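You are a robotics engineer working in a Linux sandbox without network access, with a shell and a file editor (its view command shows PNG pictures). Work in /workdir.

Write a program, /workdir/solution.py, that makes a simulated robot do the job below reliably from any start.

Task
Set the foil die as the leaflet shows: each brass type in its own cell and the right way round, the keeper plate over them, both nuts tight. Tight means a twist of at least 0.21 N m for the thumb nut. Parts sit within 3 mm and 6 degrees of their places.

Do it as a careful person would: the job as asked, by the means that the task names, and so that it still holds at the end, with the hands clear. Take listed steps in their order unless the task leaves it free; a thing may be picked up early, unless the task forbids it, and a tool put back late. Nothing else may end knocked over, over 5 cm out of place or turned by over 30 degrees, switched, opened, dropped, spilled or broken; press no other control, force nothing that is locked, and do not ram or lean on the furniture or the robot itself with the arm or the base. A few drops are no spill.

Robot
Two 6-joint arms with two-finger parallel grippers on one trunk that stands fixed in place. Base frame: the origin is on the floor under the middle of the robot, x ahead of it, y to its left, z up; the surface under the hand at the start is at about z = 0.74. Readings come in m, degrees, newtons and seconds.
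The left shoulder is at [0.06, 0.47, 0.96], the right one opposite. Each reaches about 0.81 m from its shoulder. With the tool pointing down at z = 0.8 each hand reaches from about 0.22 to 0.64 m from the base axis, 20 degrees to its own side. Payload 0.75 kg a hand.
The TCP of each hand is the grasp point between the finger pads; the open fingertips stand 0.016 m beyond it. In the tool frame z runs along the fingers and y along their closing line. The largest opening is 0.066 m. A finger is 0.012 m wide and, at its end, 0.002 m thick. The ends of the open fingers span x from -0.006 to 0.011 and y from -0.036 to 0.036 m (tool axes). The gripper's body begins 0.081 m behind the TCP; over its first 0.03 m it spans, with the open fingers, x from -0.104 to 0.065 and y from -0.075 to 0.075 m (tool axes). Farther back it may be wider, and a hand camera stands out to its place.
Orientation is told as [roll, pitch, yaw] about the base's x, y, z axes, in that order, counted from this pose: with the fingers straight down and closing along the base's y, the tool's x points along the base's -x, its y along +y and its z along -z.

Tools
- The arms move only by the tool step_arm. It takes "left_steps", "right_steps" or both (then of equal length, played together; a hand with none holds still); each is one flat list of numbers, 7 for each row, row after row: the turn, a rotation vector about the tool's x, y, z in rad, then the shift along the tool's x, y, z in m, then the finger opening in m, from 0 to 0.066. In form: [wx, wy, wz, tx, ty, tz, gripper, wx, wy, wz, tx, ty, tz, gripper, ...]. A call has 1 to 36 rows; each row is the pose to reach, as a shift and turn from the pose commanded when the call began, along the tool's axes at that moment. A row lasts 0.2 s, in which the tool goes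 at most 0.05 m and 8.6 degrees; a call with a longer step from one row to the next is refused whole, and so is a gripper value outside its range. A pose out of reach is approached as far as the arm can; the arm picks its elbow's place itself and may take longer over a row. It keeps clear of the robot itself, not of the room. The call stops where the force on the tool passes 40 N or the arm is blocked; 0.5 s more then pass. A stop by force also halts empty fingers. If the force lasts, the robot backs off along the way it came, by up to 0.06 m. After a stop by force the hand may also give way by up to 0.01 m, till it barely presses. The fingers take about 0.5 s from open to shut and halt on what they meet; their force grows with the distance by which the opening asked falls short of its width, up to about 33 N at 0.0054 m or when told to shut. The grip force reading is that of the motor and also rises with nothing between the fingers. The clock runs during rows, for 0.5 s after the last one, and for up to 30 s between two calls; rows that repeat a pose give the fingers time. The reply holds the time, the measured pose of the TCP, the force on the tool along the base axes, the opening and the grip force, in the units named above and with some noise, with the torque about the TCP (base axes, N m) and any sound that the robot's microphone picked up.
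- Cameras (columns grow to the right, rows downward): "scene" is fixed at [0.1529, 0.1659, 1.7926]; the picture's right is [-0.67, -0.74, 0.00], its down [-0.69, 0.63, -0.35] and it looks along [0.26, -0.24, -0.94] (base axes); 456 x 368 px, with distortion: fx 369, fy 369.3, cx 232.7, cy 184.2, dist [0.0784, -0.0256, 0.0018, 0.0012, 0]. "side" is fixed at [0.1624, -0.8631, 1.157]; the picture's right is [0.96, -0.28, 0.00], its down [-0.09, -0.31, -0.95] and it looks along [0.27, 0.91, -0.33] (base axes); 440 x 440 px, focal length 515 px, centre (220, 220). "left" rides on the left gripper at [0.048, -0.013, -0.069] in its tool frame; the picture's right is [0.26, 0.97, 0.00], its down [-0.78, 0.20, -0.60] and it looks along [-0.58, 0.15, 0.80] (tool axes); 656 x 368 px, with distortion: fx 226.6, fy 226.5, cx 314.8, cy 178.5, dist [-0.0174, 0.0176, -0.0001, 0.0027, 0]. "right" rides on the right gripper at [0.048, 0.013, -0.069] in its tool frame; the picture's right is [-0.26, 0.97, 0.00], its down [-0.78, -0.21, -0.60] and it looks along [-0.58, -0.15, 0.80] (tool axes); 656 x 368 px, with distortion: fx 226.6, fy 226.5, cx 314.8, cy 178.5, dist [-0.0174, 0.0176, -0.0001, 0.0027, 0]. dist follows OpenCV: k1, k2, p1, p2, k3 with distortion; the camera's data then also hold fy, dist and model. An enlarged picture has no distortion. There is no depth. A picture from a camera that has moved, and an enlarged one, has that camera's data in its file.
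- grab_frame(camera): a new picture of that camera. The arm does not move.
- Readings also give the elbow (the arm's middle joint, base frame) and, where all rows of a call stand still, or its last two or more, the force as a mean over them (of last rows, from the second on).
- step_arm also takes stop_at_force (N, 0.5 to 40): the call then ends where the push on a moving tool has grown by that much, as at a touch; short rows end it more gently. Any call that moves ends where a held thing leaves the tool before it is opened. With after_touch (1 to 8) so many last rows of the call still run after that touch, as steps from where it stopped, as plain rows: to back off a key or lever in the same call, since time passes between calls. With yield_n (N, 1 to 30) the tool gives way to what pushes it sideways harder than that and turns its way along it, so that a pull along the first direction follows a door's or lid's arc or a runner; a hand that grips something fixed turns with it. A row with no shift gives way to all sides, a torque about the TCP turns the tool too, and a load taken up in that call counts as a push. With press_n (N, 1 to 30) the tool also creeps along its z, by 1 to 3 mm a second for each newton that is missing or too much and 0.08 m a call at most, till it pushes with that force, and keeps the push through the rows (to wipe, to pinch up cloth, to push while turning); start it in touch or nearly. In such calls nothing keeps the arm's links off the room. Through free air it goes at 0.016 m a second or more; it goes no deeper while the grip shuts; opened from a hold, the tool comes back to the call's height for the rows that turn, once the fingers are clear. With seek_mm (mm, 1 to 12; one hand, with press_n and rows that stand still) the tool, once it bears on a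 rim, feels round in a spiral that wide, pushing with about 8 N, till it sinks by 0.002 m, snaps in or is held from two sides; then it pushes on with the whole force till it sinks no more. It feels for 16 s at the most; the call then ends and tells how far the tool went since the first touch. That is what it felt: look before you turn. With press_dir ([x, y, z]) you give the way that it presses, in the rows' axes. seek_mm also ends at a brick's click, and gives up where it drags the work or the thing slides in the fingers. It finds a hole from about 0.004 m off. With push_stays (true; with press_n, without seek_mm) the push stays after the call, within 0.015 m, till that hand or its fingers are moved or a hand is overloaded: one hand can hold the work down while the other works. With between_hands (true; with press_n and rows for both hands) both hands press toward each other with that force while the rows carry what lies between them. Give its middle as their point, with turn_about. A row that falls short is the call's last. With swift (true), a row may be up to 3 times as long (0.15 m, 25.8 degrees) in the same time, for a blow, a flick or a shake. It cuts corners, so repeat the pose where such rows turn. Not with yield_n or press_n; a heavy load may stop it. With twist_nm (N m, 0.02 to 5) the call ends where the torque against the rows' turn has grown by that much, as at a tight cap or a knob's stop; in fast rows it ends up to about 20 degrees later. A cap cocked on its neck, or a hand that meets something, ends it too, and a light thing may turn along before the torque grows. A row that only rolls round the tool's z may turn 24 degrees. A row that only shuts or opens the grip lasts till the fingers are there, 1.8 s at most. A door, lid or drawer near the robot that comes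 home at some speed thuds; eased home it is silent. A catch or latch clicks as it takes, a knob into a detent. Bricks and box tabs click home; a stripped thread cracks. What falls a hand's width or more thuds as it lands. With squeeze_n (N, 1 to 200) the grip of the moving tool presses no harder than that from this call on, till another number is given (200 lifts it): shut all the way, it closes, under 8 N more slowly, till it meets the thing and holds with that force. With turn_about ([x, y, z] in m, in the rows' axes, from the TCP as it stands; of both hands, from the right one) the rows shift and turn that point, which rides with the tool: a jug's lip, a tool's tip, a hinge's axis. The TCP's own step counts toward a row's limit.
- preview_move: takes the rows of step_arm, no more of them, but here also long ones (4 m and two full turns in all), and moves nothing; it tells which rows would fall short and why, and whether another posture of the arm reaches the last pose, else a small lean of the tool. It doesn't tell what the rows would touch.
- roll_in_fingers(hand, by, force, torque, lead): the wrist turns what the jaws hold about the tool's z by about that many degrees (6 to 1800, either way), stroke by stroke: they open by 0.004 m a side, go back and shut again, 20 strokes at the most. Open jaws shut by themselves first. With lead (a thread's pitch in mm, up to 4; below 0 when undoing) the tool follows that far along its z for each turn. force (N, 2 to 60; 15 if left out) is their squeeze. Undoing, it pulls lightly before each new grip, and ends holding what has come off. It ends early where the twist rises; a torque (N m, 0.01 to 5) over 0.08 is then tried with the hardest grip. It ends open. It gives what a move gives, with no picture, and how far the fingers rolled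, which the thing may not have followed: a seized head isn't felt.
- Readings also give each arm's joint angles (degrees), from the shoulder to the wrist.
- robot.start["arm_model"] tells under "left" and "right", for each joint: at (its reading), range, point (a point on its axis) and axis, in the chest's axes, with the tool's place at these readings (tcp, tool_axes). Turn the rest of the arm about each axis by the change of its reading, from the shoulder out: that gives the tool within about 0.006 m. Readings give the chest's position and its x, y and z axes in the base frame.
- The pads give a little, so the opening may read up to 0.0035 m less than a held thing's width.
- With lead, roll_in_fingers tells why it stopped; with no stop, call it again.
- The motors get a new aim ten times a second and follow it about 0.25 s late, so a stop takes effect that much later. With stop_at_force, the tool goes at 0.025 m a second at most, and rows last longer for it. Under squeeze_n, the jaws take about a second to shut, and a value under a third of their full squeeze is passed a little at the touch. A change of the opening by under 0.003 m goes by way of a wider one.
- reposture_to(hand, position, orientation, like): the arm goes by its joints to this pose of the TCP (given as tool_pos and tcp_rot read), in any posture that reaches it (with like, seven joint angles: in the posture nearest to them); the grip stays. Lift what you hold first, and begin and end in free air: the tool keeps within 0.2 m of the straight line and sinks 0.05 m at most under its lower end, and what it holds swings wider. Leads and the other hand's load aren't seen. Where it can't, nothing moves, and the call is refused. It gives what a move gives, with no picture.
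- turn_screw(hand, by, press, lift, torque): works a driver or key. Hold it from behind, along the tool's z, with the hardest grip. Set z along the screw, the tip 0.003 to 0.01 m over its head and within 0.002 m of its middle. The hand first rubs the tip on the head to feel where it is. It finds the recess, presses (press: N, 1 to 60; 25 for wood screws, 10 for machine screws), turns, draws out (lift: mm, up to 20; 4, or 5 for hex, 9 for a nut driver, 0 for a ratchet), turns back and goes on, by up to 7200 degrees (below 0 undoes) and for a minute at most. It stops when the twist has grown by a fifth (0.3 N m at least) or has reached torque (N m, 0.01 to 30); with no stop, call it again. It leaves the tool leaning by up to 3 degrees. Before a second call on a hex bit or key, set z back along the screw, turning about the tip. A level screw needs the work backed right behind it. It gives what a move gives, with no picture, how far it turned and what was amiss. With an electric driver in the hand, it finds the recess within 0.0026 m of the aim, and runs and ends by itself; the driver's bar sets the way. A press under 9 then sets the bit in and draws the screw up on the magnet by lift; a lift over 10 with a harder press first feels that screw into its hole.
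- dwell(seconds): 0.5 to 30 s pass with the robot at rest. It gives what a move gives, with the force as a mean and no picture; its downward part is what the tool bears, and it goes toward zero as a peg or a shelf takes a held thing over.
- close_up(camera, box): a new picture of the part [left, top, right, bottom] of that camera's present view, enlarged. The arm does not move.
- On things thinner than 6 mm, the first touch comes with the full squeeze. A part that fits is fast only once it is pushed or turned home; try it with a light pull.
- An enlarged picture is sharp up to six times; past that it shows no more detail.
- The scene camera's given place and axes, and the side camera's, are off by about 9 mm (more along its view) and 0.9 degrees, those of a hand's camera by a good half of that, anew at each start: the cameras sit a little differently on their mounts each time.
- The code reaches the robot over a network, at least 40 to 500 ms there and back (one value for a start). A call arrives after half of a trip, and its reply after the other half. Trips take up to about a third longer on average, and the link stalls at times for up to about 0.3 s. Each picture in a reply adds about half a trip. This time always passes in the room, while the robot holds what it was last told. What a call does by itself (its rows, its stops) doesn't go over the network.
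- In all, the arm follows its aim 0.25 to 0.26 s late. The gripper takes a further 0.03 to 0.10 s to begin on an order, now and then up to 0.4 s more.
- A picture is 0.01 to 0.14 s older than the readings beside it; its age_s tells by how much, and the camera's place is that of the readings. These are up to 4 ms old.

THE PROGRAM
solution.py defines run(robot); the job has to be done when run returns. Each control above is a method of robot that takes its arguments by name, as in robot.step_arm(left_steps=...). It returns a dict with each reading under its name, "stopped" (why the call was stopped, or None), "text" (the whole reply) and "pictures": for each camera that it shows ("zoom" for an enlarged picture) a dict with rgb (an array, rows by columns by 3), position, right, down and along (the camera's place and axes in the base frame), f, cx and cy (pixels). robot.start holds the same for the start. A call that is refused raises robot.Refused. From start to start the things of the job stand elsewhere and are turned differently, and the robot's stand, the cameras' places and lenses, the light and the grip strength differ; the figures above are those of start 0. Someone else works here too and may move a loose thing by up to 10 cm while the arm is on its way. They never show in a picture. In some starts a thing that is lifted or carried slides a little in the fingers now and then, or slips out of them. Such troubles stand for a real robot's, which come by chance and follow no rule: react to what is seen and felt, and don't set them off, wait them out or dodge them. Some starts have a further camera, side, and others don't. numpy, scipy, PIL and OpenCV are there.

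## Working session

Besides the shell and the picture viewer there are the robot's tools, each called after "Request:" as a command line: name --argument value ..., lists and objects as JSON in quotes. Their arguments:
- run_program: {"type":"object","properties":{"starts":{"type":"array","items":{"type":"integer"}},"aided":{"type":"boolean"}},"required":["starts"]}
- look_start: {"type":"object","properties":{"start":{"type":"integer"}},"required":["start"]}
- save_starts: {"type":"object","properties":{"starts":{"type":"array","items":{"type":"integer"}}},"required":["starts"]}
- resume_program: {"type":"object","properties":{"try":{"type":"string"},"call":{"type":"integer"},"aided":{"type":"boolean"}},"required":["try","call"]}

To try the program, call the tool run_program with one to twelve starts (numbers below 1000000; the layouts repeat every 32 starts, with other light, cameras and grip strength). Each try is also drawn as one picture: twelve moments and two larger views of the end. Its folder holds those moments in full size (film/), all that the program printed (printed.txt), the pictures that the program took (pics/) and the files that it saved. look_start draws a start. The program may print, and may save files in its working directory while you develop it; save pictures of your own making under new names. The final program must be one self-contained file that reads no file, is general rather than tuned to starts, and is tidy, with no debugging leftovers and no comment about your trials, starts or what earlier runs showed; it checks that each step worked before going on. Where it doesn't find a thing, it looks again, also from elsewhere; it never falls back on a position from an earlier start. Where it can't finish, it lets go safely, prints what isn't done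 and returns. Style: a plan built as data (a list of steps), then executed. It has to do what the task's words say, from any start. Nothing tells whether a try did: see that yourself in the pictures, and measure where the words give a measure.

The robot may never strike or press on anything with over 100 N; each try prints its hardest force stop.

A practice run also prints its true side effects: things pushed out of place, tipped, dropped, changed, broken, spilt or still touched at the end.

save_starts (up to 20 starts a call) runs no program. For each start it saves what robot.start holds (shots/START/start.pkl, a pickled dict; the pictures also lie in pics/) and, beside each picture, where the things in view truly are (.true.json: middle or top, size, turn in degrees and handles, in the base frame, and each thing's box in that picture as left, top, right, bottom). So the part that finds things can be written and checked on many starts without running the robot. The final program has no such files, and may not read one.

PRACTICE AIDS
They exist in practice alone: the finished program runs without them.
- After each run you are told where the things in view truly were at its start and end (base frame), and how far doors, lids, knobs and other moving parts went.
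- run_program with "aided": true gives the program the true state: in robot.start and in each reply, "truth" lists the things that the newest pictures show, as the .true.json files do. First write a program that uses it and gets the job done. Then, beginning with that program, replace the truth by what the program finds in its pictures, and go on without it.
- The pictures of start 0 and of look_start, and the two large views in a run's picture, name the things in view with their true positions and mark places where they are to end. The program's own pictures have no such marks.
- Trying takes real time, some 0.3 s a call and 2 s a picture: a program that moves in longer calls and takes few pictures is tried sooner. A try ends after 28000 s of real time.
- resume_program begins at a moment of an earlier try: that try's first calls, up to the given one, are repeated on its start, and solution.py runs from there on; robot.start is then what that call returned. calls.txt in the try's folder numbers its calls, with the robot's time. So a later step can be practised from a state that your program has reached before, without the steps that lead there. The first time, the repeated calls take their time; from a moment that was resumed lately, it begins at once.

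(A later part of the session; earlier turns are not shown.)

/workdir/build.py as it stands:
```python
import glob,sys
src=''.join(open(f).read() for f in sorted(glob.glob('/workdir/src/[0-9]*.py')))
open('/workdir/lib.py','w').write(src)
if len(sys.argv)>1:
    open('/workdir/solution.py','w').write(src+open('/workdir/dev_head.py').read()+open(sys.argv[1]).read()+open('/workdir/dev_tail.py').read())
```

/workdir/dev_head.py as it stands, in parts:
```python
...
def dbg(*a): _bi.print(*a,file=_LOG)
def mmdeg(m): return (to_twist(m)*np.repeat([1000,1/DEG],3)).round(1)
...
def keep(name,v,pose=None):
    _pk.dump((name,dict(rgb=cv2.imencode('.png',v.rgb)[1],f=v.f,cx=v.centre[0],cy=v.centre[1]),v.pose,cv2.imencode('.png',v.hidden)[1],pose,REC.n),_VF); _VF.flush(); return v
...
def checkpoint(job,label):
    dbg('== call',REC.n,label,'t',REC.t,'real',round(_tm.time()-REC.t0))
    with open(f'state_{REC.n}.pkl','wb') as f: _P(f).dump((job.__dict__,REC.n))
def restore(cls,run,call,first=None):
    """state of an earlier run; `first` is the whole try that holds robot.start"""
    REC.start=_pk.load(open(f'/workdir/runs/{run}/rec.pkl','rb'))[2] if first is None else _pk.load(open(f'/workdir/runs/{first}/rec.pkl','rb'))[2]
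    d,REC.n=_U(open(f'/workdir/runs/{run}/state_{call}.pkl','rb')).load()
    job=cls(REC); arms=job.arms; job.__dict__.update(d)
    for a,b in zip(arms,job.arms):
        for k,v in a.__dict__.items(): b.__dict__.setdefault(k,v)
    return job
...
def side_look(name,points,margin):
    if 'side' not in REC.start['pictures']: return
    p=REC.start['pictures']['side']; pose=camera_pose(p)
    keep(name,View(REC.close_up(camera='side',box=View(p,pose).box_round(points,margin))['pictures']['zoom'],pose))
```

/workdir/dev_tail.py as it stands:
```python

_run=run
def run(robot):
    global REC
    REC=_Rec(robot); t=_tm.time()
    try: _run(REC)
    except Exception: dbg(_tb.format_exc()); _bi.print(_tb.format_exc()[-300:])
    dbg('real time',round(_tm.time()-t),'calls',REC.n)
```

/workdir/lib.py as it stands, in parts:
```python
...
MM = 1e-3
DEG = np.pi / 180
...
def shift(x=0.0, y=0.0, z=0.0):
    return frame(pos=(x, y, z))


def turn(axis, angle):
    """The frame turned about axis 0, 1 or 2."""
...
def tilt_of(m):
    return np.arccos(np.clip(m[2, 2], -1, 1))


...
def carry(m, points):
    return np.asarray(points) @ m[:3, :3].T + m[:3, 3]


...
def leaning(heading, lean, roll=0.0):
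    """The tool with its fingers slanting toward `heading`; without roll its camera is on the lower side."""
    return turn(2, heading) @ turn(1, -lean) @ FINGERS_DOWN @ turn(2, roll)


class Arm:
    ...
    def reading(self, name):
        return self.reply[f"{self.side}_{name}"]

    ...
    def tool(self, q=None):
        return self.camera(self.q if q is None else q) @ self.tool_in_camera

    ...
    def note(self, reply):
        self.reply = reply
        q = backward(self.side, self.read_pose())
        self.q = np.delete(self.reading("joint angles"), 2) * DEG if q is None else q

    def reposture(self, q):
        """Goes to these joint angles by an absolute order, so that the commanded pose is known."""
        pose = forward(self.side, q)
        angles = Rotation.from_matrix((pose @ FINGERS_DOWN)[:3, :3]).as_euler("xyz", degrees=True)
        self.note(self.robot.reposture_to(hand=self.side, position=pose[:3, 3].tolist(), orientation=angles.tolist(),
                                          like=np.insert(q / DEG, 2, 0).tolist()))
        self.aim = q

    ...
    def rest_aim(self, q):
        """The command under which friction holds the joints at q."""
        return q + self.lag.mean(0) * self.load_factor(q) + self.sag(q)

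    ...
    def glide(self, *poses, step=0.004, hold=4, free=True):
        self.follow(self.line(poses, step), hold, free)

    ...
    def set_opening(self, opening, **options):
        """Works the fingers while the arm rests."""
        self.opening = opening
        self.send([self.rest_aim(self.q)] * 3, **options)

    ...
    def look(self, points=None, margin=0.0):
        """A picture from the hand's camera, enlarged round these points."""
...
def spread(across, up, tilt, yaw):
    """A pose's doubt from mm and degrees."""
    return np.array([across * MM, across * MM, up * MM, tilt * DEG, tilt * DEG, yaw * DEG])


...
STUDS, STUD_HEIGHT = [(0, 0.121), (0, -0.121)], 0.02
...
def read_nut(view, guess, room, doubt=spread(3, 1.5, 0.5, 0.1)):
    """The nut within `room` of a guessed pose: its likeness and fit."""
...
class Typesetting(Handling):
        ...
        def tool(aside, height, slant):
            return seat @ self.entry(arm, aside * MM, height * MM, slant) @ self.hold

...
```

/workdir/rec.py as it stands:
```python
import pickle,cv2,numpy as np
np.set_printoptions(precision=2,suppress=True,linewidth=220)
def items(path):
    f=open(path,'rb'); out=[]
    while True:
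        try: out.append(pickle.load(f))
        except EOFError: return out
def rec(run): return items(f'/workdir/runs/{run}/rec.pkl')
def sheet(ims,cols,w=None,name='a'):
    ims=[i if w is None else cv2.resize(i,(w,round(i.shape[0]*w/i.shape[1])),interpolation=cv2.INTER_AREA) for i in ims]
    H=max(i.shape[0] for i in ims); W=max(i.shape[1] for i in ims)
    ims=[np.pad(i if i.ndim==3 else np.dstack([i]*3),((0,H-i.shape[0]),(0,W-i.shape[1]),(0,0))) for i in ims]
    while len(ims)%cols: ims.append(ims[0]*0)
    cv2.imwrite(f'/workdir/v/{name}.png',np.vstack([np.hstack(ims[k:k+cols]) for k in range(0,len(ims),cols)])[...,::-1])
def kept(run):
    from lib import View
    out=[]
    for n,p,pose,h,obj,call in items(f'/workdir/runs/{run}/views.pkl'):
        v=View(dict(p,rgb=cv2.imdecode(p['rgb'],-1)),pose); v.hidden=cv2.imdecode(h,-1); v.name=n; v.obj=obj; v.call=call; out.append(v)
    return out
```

View /workdir/v/a.png

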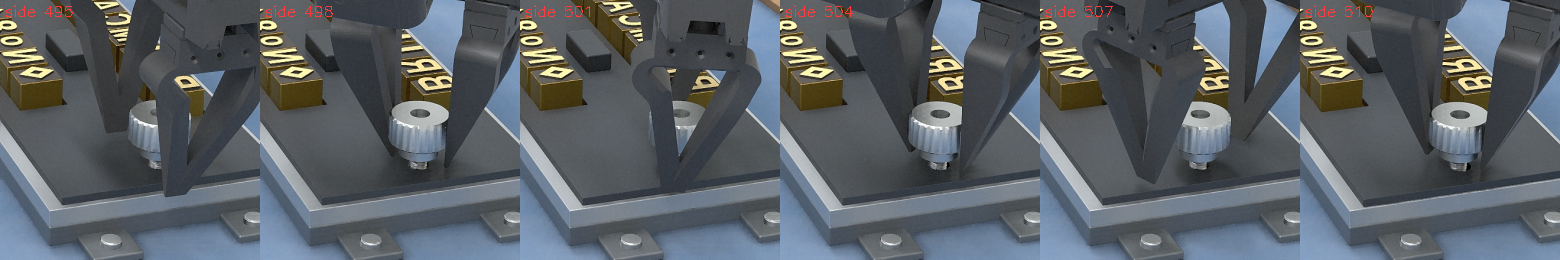

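```bash
cd /workdir && cat > e10.py <<'EOF'
def run(robot):
    job=restore(Covering,'018_start0',490,first='013_start0')
    arm=job.arms[1]; nut=job.load; job.load=None
    top=job.die@shift(*STUDS[1],STUD_HEIGHT)
    AX=shift(0.001,0,0.016)
    H=shift(z=0.008) @ leaning(24 * DEG, 0) @ inv(AX)
    def P(z,yaw): return top@shift(z=z*MM)@turn(2,yaw*DEG)@H
    def log(n):
        K=inv(top)@arm.tool()@inv(H); dbg(n,K[:3,3]*1000,'tilt',round(tilt_of(K)/DEG,1),'q6',round(arm.q[5]/DEG,1),'lag',round((arm.aim-arm.q)[5]/DEG,2),arm.reading('contact_force'),'tz',round(float(np.dot(arm.reading('torque'),arm.tool()[:3,2])),3),arm.reading('opening'),arm.reading('grip_force'),REC.t)
    def see(n):
        view=arm.look(carry(top,(0,0,.005)),.02)
        score,fit=read_nut(view,top@shift(z=z*MM),.004,spread(.5,3,.5,.1)); keep(n,view,fit.pose)
        dbg('   nut',round(score,2),fit.count,round(fit.share,2),mmdeg(inv(top)@fit.pose))
        return (inv(top)@fit.pose)[2,3]*1000
    z=-7.9
    arm.glide(P(-6,-60),P(-7.4,13),step=.015); log('ready'); z=see('ready')
    for k in range(12):
        arm.glide(*[P(z,y) for y in (0,85,170)][(0 if k else 1):],step=.015,hold=2)
        arm.set_opening(0.0255)
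        if z<-15: break
        arm.glide(*[P(z-i*.35,170-100*i) for i in (1,2,3)],step=.015,hold=2,free=False); log('turned')
        arm.set_opening(0.036)
        z-=1.04; z=see('open')
    checkpoint(job,'near')
    for i in range(1,31):
        arm.glide(P(z-i*.03,170-10*i),step=.004,hold=2,free=False); log('slow')
    arm.set_opening(0.036); see('open'); side_look('side',top[:3,3],.01)
    checkpoint(job,'end')
EOF
python3 build.py e10.py
```

```text
(no output)
```

Request:
resume_program --try "018_start0" --call 490

```text
start 0: the program ran to its end; ended at 1541 s after 55 calls; force stops 0; side effects: fd nut is still touched; picture: runs/020_start0/film.png
truly, at the start (base frame, m): letter b type middle [0.372, -0.122, 0.754], turned -167.0 degrees; letter r type middle [0.516, 0.156, 0.754], turned 156.0 degrees; letter i type middle [0.562, 0.253, 0.754], turned -106.0 degrees; letter m type middle [0.24, -0.216, 0.754], turned -161.0 degrees; letter c type middle [0.341, 0.047, 0.754], turned 51.0 degrees; letter a type middle [0.393, -0.324, 0.754], turned -10.0 degrees; letter s type middle [0.477, 0.31, 0.754], turned -162.0 degrees; letter k type middle [0.523, -0.333, 0.754], turned 62.0 degrees; diamond type middle [0.411, 0.233, 0.754], turned -119.0 degrees; letter n type middle [0.484, -0.246, 0.754], turned -14.0 degrees; letter o type middle [0.481, 0.218, 0.754], turned -81.0 degrees; figure eight type middle [0.466, -0.298, 0.754], turned -99.0 degrees; diamond type middle [0.577, 0.205, 0.754], turned -85.0 degrees; keeper plate middle [0.633, -0.018, 0.761], turned -85.0 degrees; thumb nut middle [0.651, 0.158, 0.75], turned -102.0 degrees; thumb nut middle [0.601, -0.228, 0.75], turned -83.0 degrees
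truly, at the end (base frame, m): letter b type middle [0.506, -0.12, 0.764], turned -90.0 degrees; letter r type middle [0.506, -0.1, 0.764], turned -90.0 degrees; letter i type middle [0.506, -0.08, 0.764], turned -90.0 degrees; letter m type middle [0.506, -0.06, 0.764], turned -90.0 degrees; letter c type middle [0.506, -0.04, 0.764], turned -90.0 degrees; letter a type middle [0.506, -0.02, 0.764], turned -90.0 degrees; letter s type middle [0.506, 0.0, 0.764], turned -89.0 degrees; letter k type middle [0.506, 0.02, 0.764], turned -89.0 degrees; diamond type middle [0.444, -0.01, 0.764], turned -89.0 degrees; letter n type middle [0.444, -0.07, 0.764], turned 90.0 degrees; letter o type middle [0.444, -0.05, 0.764], turned -90.0 degrees; figure eight type middle [0.444, -0.031, 0.764], turned -90.0 degrees; diamond type middle [0.444, -0.09, 0.764], turned -90.0 degrees; keeper plate middle [0.476, -0.049, 0.765], turned -90.0 degrees; thumb nut middle [0.651, 0.158, 0.75], turned -102.0 degrees; thumb nut middle [0.475, -0.171, 0.772], turned 139.0 degrees
^^^^^^^^^^^^
  File "solution.py", line 304, in glide
    self.follow(self.line(poses, step), hold, free)
    ~~~~~~~~~~~^^^^^^^^^^^^^^^^^^^^^^^^^^^^^^^^^^^^
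  File "solution.py", line 276, in follow
    raise Trouble(f"the {self.side} arm was stopped")
<run_path>.Trouble: the right arm was stopped
```

```bash
cd /workdir && cut -c1-200 runs/020_start0/log.txt
```

```text
ready [ 0.26 -0.74 -7.73] tilt 0.1 q6 0.3 lag -0.33 [-1.3, -1.3, -0.8] tz 0.02 0.0382 0.0 1349.4
   nut 0.88 56 0.78 [-0.6 -0.2 -7.2  0.1 -0.1  0. ]
turned [-0.11  0.71 -9.3 ] tilt 0.3 q6 143.1 lag 0.12 [5.3, 3.6, -8.4] tz -0.081 0.0269 8.3 1368.3
   nut 0.9 68 0.94 [-0.2  0.1 -8.4 -0.   0.1 -0. ]
turned [-0.16  0.58 -9.51] tilt 0.3 q6 143.2 lag 0.04 [6.1, 4.8, -8.5] tz -0.049 0.0267 9.0 1393.6
   nut 0.9 62 0.86 [ 0.   0.2 -9.3 -0.1  0.  -0. ]
turned [ -0.02   0.56 -10.39] tilt 0.2 q6 143.2 lag 0.08 [6.6, 4.0, -9.7] tz 0.0 0.0267 8.9 1418.9
   nut 0.9 68 0.94 [  0.1   0.2 -10.3  -0.1   0.1  -0. ]
turned [ -0.27   0.59 -11.48] tilt 0.2 q6 142.9 lag 0.36 [5.2, 3.9, -9.4] tz 0.01 0.0267 8.6 1444.2
   nut 0.9 66 0.92 [  0.1   0.4 -11.5   0.1   0.   -0. ]
turned [  0.12   0.84 -13.8 ] tilt 0.3 q6 143.2 lag 0.07 [11.5, 9.3, -9.1] tz -0.01 0.0267 8.8 1469.3
   nut 0.89 68 0.94 [ -0.    0.3 -12.2  -0.1   0.1  -0. ]
turned [ -0.28   0.29 -13.18] tilt 0.2 q6 143.0 lag 0.28 [10.3, 7.5, -9.7] tz -0.01 0.0267 9.0 1494.6
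   nut 0.88 63 0.88 [  0.1   0.3 -13.5   0.1   0.1  -0. ]
turned [ -0.57  -0.37 -16.94] tilt 0.2 q6 143.1 lag 0.15 [14.3, 11.5, -8.7] tz 0.009 0.0267 8.5 1519.9
   nut 0.87 59 0.82 [  0.1   0.1 -14.5  -0.    0.1  -0. ]
  #544 STOPPED step_arm stopped in row 25 (right hand): the held thing left the tool; the commanded pose is now the measured one
Traceback (most recent call last):
  File "solution.py", line 1290, in run
    try: _run(REC)
         ~~~~^^^^^
  File "solution.py", line 1277, in run
    arm.glide(*[P(z-i*.35,170-100*i) for i in (1,2,3)],step=.015,hold=2,free=False); log('turned')
    ~~~~~~~~~^^^^^^^^^^^^^^^^^^^^^^^^^^^^^^^^^^^^^^^^^^^^^^^^^^^^^^^^^^^^^^^^^^^^^^
  File "solution.py", line 304, in glide
    self.follow(self.line(poses, step), hold, free)
    ~~~~~~~~~~~^^^^^^^^^^^^^^^^^^^^^^^^^^^^^^^^^^^^
  File "solution.py", line 276, in follow
    raise Trouble(f"the {self.side} arm was stopped")
<run_path>.Trouble: the right arm was stopped

real time 144 calls 545
```

```bash
cd /workdir && python3 -c "
from rec import *
R=rec('020_start0')
for n,k,r in R[-4:]: print(n,{a:(len(b)//7 if isinstance(b,list) and len(b)>6 else b) for a,b in k.items()}); print([l for l in r['text'].split('\n') if l.startswith(('right','stop','time'))])
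"; ls runs/020_start0/film
```

```text
step_arm {'right_steps': 12}
['time: 1532.8', 'right_tool_pos: [0.4747, -0.1661, 0.7888]', 'right_tcp_rot: [0.0, 2.3, -166.6]', 'right_contact_force: [4.9, 2.7, -0.1]', 'right_torque: [-0.14, 0.3, -0.07]', 'right_opening: 0.0357', 'right_grip_force: 0.1', 'right_joint angles: [36.6, 42.8, 0.0, 77.5, -1.1, 57.6, -156.3]', 'right_elbow: [0.2589, -0.3222, 1.1399]', "right joints allow a turn about the tool's z of: [330.0, -10.0]"]
step_arm {'right_steps': 3}
['time: 1534.2', 'right_tool_pos: [0.4747, -0.1658, 0.7887]', 'right_tcp_rot: [-0.1, 2.3, -166.5]', 'right_contact_force: [9.6, 6.2, -0.2]', 'right_mean force: [8.92, 6.19, 0.18]', 'right_torque: [-0.09, 0.35, 0.0]', 'right_opening: 0.0267', 'right_grip_force: 9.3', 'right_joint angles: [36.6, 42.8, 0.0, 77.5, -1.0, 57.5, -156.4]', 'right_elbow: [0.2589, -0.3222, 1.1399]', "right joints allow a turn about the tool's z of: [330.0, -20.0]"]
step_arm {'right_steps': 36}
['time: 1539.9', 'right_tool_pos: [0.4671, -0.181, 0.7885]', 'right_tcp_rot: [-0.8, 1.4, 42.9]', 'right_contact_force: [-2.8, 0.1, 3.8]', 'right_torque: [0.24, -0.03, 0.02]', 'right_opening: 0.0254', 'right_grip_force: 1.6', 'right_joint angles: [35.7, 42.3, 0.0, 78.5, -1.1, 60.6, -6.6]', 'right_elbow: [0.2599, -0.3259, 1.1421]', "right joints allow a turn about the tool's z of: [180.0, -170.0]", 'stopped in row 25 (right hand): the held thing left the tool; the commanded pose is now the measured one']
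reposture_to {'hand': 'right', 'position': [0.47197917720156596, -0.17759539427704377, 0.8042573638169821], 'orientation': [-0.9004116407640285, -0.4438438651349086, 43.00811397676306], 'like': 1}
['time: 1540.8', 'right_tool_pos: [0.467, -0.1809, 0.7886]', 'right_tcp_rot: [-0.8, 1.4, 42.8]', 'right_contact_force: [9.2, 6.4, 0.8]', 'right_torque: [-0.15, 0.28, 0.03]', 'right_opening: 0.0251', 'right_grip_force: 0.2', 'right_joint angles: [35.8, 42.3, 0.0, 78.5, -1.1, 60.6, -6.5]', 'right_elbow: [0.2599, -0.3259, 1.1421]']
00_1343s.png
01_1343s.png
02_1416s.png
03_1416s.png
04_1416s.png
05_1416s.png
06_1492s.png
07_1492s.png
08_1492s.png
09_1492s.png
10_1541s.png
11_1541s.png
```

```bash
cd /workdir && tail -8 runs/020_start0/calls.txt | cut -c1-80; cat > e10.py <<'EOF'
def run(robot):
    now=robot.start
    job=restore(Covering,'018_start0',490,first='013_start0'); REC.n=540
    arm=job.arms[1]; nut=job.load; job.load=None
    arm.note(robot.dwell(seconds=.5)); arm.reposture(arm.rest_aim(arm.q)); arm.opening=.036
    top=job.die@shift(*STUDS[1],STUD_HEIGHT)
    AX=shift(0.0035,0,0.016)
    H=shift(z=0.007) @ leaning(24 * DEG, 0) @ inv(AX)
    def P(z,yaw): return top@shift(z=z*MM)@turn(2,yaw*DEG)@H
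    def log(n):
        K=inv(top)@arm.tool()@inv(H); dbg(n,K[:3,3]*1000,'tilt',round(tilt_of(K)/DEG,1),'q6',round(arm.q[5]/DEG,1),'lag',round((arm.aim-arm.q)[5]/DEG,2),arm.reading('contact_force'),'tz',round(float(np.dot(arm.reading('torque'),arm.tool()[:3,2])),3),arm.reading('opening'),arm.reading('grip_force'),REC.t)
    def see(n):
        view=arm.look(carry(top,(0,0,.005)),.02)
        score,fit=read_nut(view,top@shift(z=z*MM),.004,spread(.5,3,.5,.1)); keep(n,view,fit.pose)
        dbg('   nut',round(score,2),fit.count,round(fit.share,2),mmdeg(inv(top)@fit.pose))
        return (inv(top)@fit.pose)[2,3]*1000
    z=-14.5
    log('start')
    for k in range(2):
        arm.glide(*[P(z,y) for y in (0,85,170)],step=.015,hold=2)
        arm.set_opening(0); log('shut')
        checkpoint(job,'near')
        for i in range(1,21):
            arm.glide(P(z-i*.05,170-15*i),step=.004,hold=2,free=False); log('slow')
        arm.set_opening(0.036); z=see('open'); side_look('side',top[:3,3],.01)
    checkpoint(job,'end')
EOF
python3 build.py e10.py
```

```text
538 1519.9 s step_arm
539 1521.3 s step_arm
540 1521.5 s close_up
541 1529.7 s step_arm
542 1532.8 s step_arm
543 1534.2 s step_arm
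544 1539.9 s step_arm
545 1540.8 s reposture_to
```

Request:
resume_program --try "020_start0" --call 540

```text
start 0: the program ran to its end; ended at 1675 s after 54 calls; force stops 0; side effects: none; picture: runs/021_start0/film.png
truly, at the start (base frame, m): letter b type middle [0.372, -0.122, 0.754], turned -167.0 degrees; letter r type middle [0.516, 0.156, 0.754], turned 156.0 degrees; letter i type middle [0.562, 0.253, 0.754], turned -106.0 degrees; letter m type middle [0.24, -0.216, 0.754], turned -161.0 degrees; letter c type middle [0.341, 0.047, 0.754], turned 51.0 degrees; letter a type middle [0.393, -0.324, 0.754], turned -10.0 degrees; letter s type middle [0.477, 0.31, 0.754], turned -162.0 degrees; letter k type middle [0.523, -0.333, 0.754], turned 62.0 degrees; diamond type middle [0.411, 0.233, 0.754], turned -119.0 degrees; letter n type middle [0.484, -0.246, 0.754], turned -14.0 degrees; letter o type middle [0.481, 0.218, 0.754], turned -81.0 degrees; figure eight type middle [0.466, -0.298, 0.754], turned -99.0 degrees; diamond type middle [0.577, 0.205, 0.754], turned -85.0 degrees; keeper plate middle [0.633, -0.018, 0.761], turned -85.0 degrees; thumb nut middle [0.651, 0.158, 0.75], turned -102.0 degrees; thumb nut middle [0.601, -0.228, 0.75], turned -83.0 degrees
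truly, at the end (base frame, m): letter b type middle [0.506, -0.12, 0.764], turned -90.0 degrees; letter r type middle [0.506, -0.1, 0.764], turned -90.0 degrees; letter i type middle [0.506, -0.08, 0.764], turned -90.0 degrees; letter m type middle [0.506, -0.06, 0.764], turned -90.0 degrees; letter c type middle [0.506, -0.04, 0.764], turned -90.0 degrees; letter a type middle [0.506, -0.02, 0.764], turned -90.0 degrees; letter s type middle [0.506, 0.0, 0.764], turned -89.0 degrees; letter k type middle [0.506, 0.02, 0.764], turned -89.0 degrees; diamond type middle [0.444, -0.01, 0.764], turned -89.0 degrees; letter n type middle [0.444, -0.07, 0.764], turned 90.0 degrees; letter o type middle [0.444, -0.05, 0.764], turned -90.0 degrees; figure eight type middle [0.444, -0.031, 0.764], turned -90.0 degrees; diamond type middle [0.444, -0.09, 0.764], turned -90.0 degrees; keeper plate middle [0.476, -0.049, 0.765], turned -90.0 degrees; thumb nut middle [0.651, 0.158, 0.75], turned -102.0 degrees; thumb nut middle [0.475, -0.171, 0.772], turned 122.0 degrees
```

```bash
cd /workdir && cut -c1-200 runs/021_start0/log.txt
```

```text
start [  0.42   2.18 -13.98] tilt 0.1 q6 143.2 lag -0.2 [-1.4, -1.8, -2.4] tz 0.011 0.0357 0.0 1523.9
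shut [ -0.07  -0.31 -12.05] tilt 0.1 q6 -156.4 lag -0.08 [-3.0, -2.4, -0.2] tz -0.011 0.0263 32.8 1536.4
== call 545 near t 1536.4 real 7
slow [ -0.08  -0.28 -12.32] tilt 0.3 q6 -142.0 lag 0.57 [-10.7, -8.4, 5.3] tz -0.07 0.0263 32.6 1539.4
slow [ -0.32  -0.48 -12.22] tilt 0.3 q6 -126.9 lag 0.49 [-7.2, -4.4, 5.2] tz -0.039 0.0263 33.2 1542.3
slow [ -0.03  -0.35 -12.4 ] tilt 0.2 q6 -111.5 lag 0.09 [-5.9, -4.2, 6.5] tz 0.0 0.0263 33.6 1545.3
slow [ -0.17  -0.37 -12.4 ] tilt 0.1 q6 -97.3 lag 0.84 [-9.0, -6.9, 5.9] tz -0.14 0.0263 33.0 1548.2
slow [ -0.29  -0.53 -12.42] tilt 0.1 q6 -83.1 lag 1.6 [-10.6, -9.7, 5.6] tz -0.43 0.0263 33.4 1551.3
slow [ -0.31  -0.48 -12.59] tilt 0.2 q6 -67.7 lag 1.12 [-8.1, -7.7, 5.4] tz -0.32 0.0268 32.6 1554.4
slow [ -0.31  -0.11 -12.81] tilt 0.2 q6 -52.6 lag 0.95 [-10.3, -8.0, 5.8] tz -0.281 0.0263 32.7 1557.4
slow [ -0.08   1.38 -12.96] tilt 0.3 q6 -37.9 lag 1.11 [-5.4, -3.9, 5.3] tz -0.28 0.0268 33.2 1560.4
slow [ -0.03   0.55 -13.25] tilt 0.2 q6 -22.8 lag 0.89 [-9.6, -7.0, 2.5] tz -0.201 0.0263 32.9 1563.3
slow [  0.75   0.86 -13.39] tilt 0.3 q6 -8.2 lag 1.18 [-1.8, -2.0, 4.2] tz -0.319 0.0268 33.4 1566.3
slow [  1.23   0.77 -13.  ] tilt 0.4 q6 7.2 lag 0.67 [6.9, 5.2, 0.3] tz -0.271 0.0263 33.3 1569.5
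slow [  0.7    0.31 -13.07] tilt 0.1 q6 21.4 lag 1.44 [8.9, 6.1, -0.4] tz -0.36 0.0268 32.9 1572.4
slow [  1.34  -0.2  -13.22] tilt 0.4 q6 37.1 lag 0.65 [3.6, 1.5, -0.2] tz -0.19 0.0263 33.0 1575.6
slow [  0.77  -0.5  -13.58] tilt 0.1 q6 51.2 lag 1.48 [3.3, 1.4, 0.7] tz -0.38 0.0267 33.8 1578.6
slow [  0.46  -0.44 -14.21] tilt 0.3 q6 66.9 lag 0.82 [1.2, 0.6, 1.4] tz -0.17 0.0263 33.0 1581.8
slow [  0.88  -1.44 -14.  ] tilt 0.2 q6 80.8 lag 1.96 [-0.7, -1.9, -0.8] tz -0.48 0.0267 33.1 1584.7
slow [  0.65  -1.51 -14.17] tilt 0.2 q6 97.4 lag 0.42 [2.2, 0.3, 0.1] tz -0.13 0.0264 33.2 1587.9
slow [ -0.31  -0.23 -14.46] tilt 0.2 q6 111.4 lag 1.43 [9.4, 5.0, 2.2] tz -0.371 0.0267 33.1 1590.8
slow [ -0.29   0.23 -14.65] tilt 0.2 q6 126.9 lag 1.04 [7.0, 5.6, 1.4] tz -0.199 0.0265 33.0 1594.0
slow [ -0.12   0.32 -14.87] tilt 0.1 q6 141.3 lag 1.8 [7.2, 5.4, 1.5] tz -0.409 0.0267 32.7 1597.0
   nut 0.87 59 0.82 [ -0.2   0.1 -14.6   0.    0.   -0. ]
shut [  0.23  -0.31 -13.25] tilt 0.1 q6 -156.4 lag -0.17 [0.3, -1.4, -0.2] tz 0.03 0.0267 32.7 1611.6
== call 571 near t 1611.6 real 64
slow [  0.6   -0.25 -13.44] tilt 0.2 q6 -141.9 lag 0.46 [-7.9, -7.4, 2.8] tz -0.159 0.0265 32.7 1614.6
slow [  0.6   -0.56 -13.42] tilt 0.1 q6 -128.4 lag 1.98 [-10.5, -9.1, 3.2] tz -0.479 0.0267 32.3 1617.6
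slow [ -0.24  -0.67 -13.61] tilt 0.1 q6 -112.2 lag 0.74 [4.4, 3.0, 5.1] tz -0.15 0.0267 33.1 1620.8
slow [  0.06  -0.76 -13.62] tilt 0.1 q6 -98.4 lag 1.93 [-11.5, -9.6, 3.5] tz -0.51 0.0265 33.1 1623.7
slow [ -0.35  -0.82 -13.58] tilt 0.2 q6 -82.0 lag 0.53 [-13.2, -9.7, 2.3] tz -0.19 0.0267 33.2 1626.9
slow [ -0.34   0.14 -14.1 ] tilt 0.2 q6 -68.2 lag 1.64 [-4.2, -3.5, 7.5] tz -0.37 0.0265 32.7 1629.9
slow [ -0.42   0.83 -13.81] tilt 0.1 q6 -52.4 lag 0.73 [-1.5, -0.7, 4.8] tz -0.211 0.0267 33.0 1633.1
slow [ -0.37   0.4  -14.04] tilt 0.2 q6 -38.7 lag 1.88 [2.6, 1.7, 5.4] tz -0.5 0.0264 32.7 1636.0
slow [  0.22   1.11 -14.16] tilt 0.2 q6 -22.9 lag 0.96 [-3.5, -3.8, 2.3] tz -0.26 0.0267 32.8 1639.2
slow [  0.44   0.82 -14.07] tilt 0.3 q6 -9.0 lag 1.98 [4.6, 3.4, 0.4] tz -0.52 0.0263 32.8 1642.2
slow [  0.43   0.4  -14.18] tilt 0.3 q6 6.9 lag 0.97 [6.2, 4.2, -0.4] tz -0.291 0.0268 33.3 1645.3
slow [  0.66   0.35 -13.88] tilt 0.3 q6 21.0 lag 1.8 [3.7, 3.2, -0.5] tz -0.48 0.0263 33.0 1648.3
slow [ -0.2  -0.2 -14.1] tilt 0.3 q6 36.9 lag 0.82 [10.9, 8.7, 2.0] tz -0.261 0.0268 33.4 1651.5
slow [  0.11  -0.23 -14.7 ] tilt 0.2 q6 51.2 lag 1.53 [3.2, 0.8, 5.4] tz -0.381 0.0263 33.1 1654.4
slow [  1.3   -0.94 -14.59] tilt 0.1 q6 67.0 lag 0.69 [8.9, 5.2, 0.3] tz -0.231 0.0268 32.4 1657.6
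slow [  0.5   -0.97 -15.11] tilt 0.2 q6 81.1 lag 1.6 [1.9, 0.3, -0.1] tz -0.429 0.0263 32.8 1660.6
slow [  0.54  -1.36 -14.98] tilt 0.2 q6 96.7 lag 1.13 [2.8, 0.0, 0.2] tz -0.329 0.0268 33.0 1663.8
slow [  0.14  -1.42 -15.45] tilt 0.3 q6 111.3 lag 1.61 [7.9, 5.6, 1.1] tz -0.401 0.0263 33.2 1666.7
slow [ -0.18  -0.76 -15.66] tilt 0.2 q6 126.5 lag 1.42 [6.6, 5.2, -0.5] tz -0.33 0.0268 32.7 1669.9
slow [ -0.19   0.06 -15.55] tilt 0.1 q6 141.1 lag 1.98 [-5.8, -3.6, 0.7] tz -0.36 0.0263 33.3 1673.1
   nut 0.88 60 0.83 [  0.1   0.  -14.7  -0.    0.1  -0. ]
== call 594 end t 1674.5 real 120
real time 120 calls 594
```

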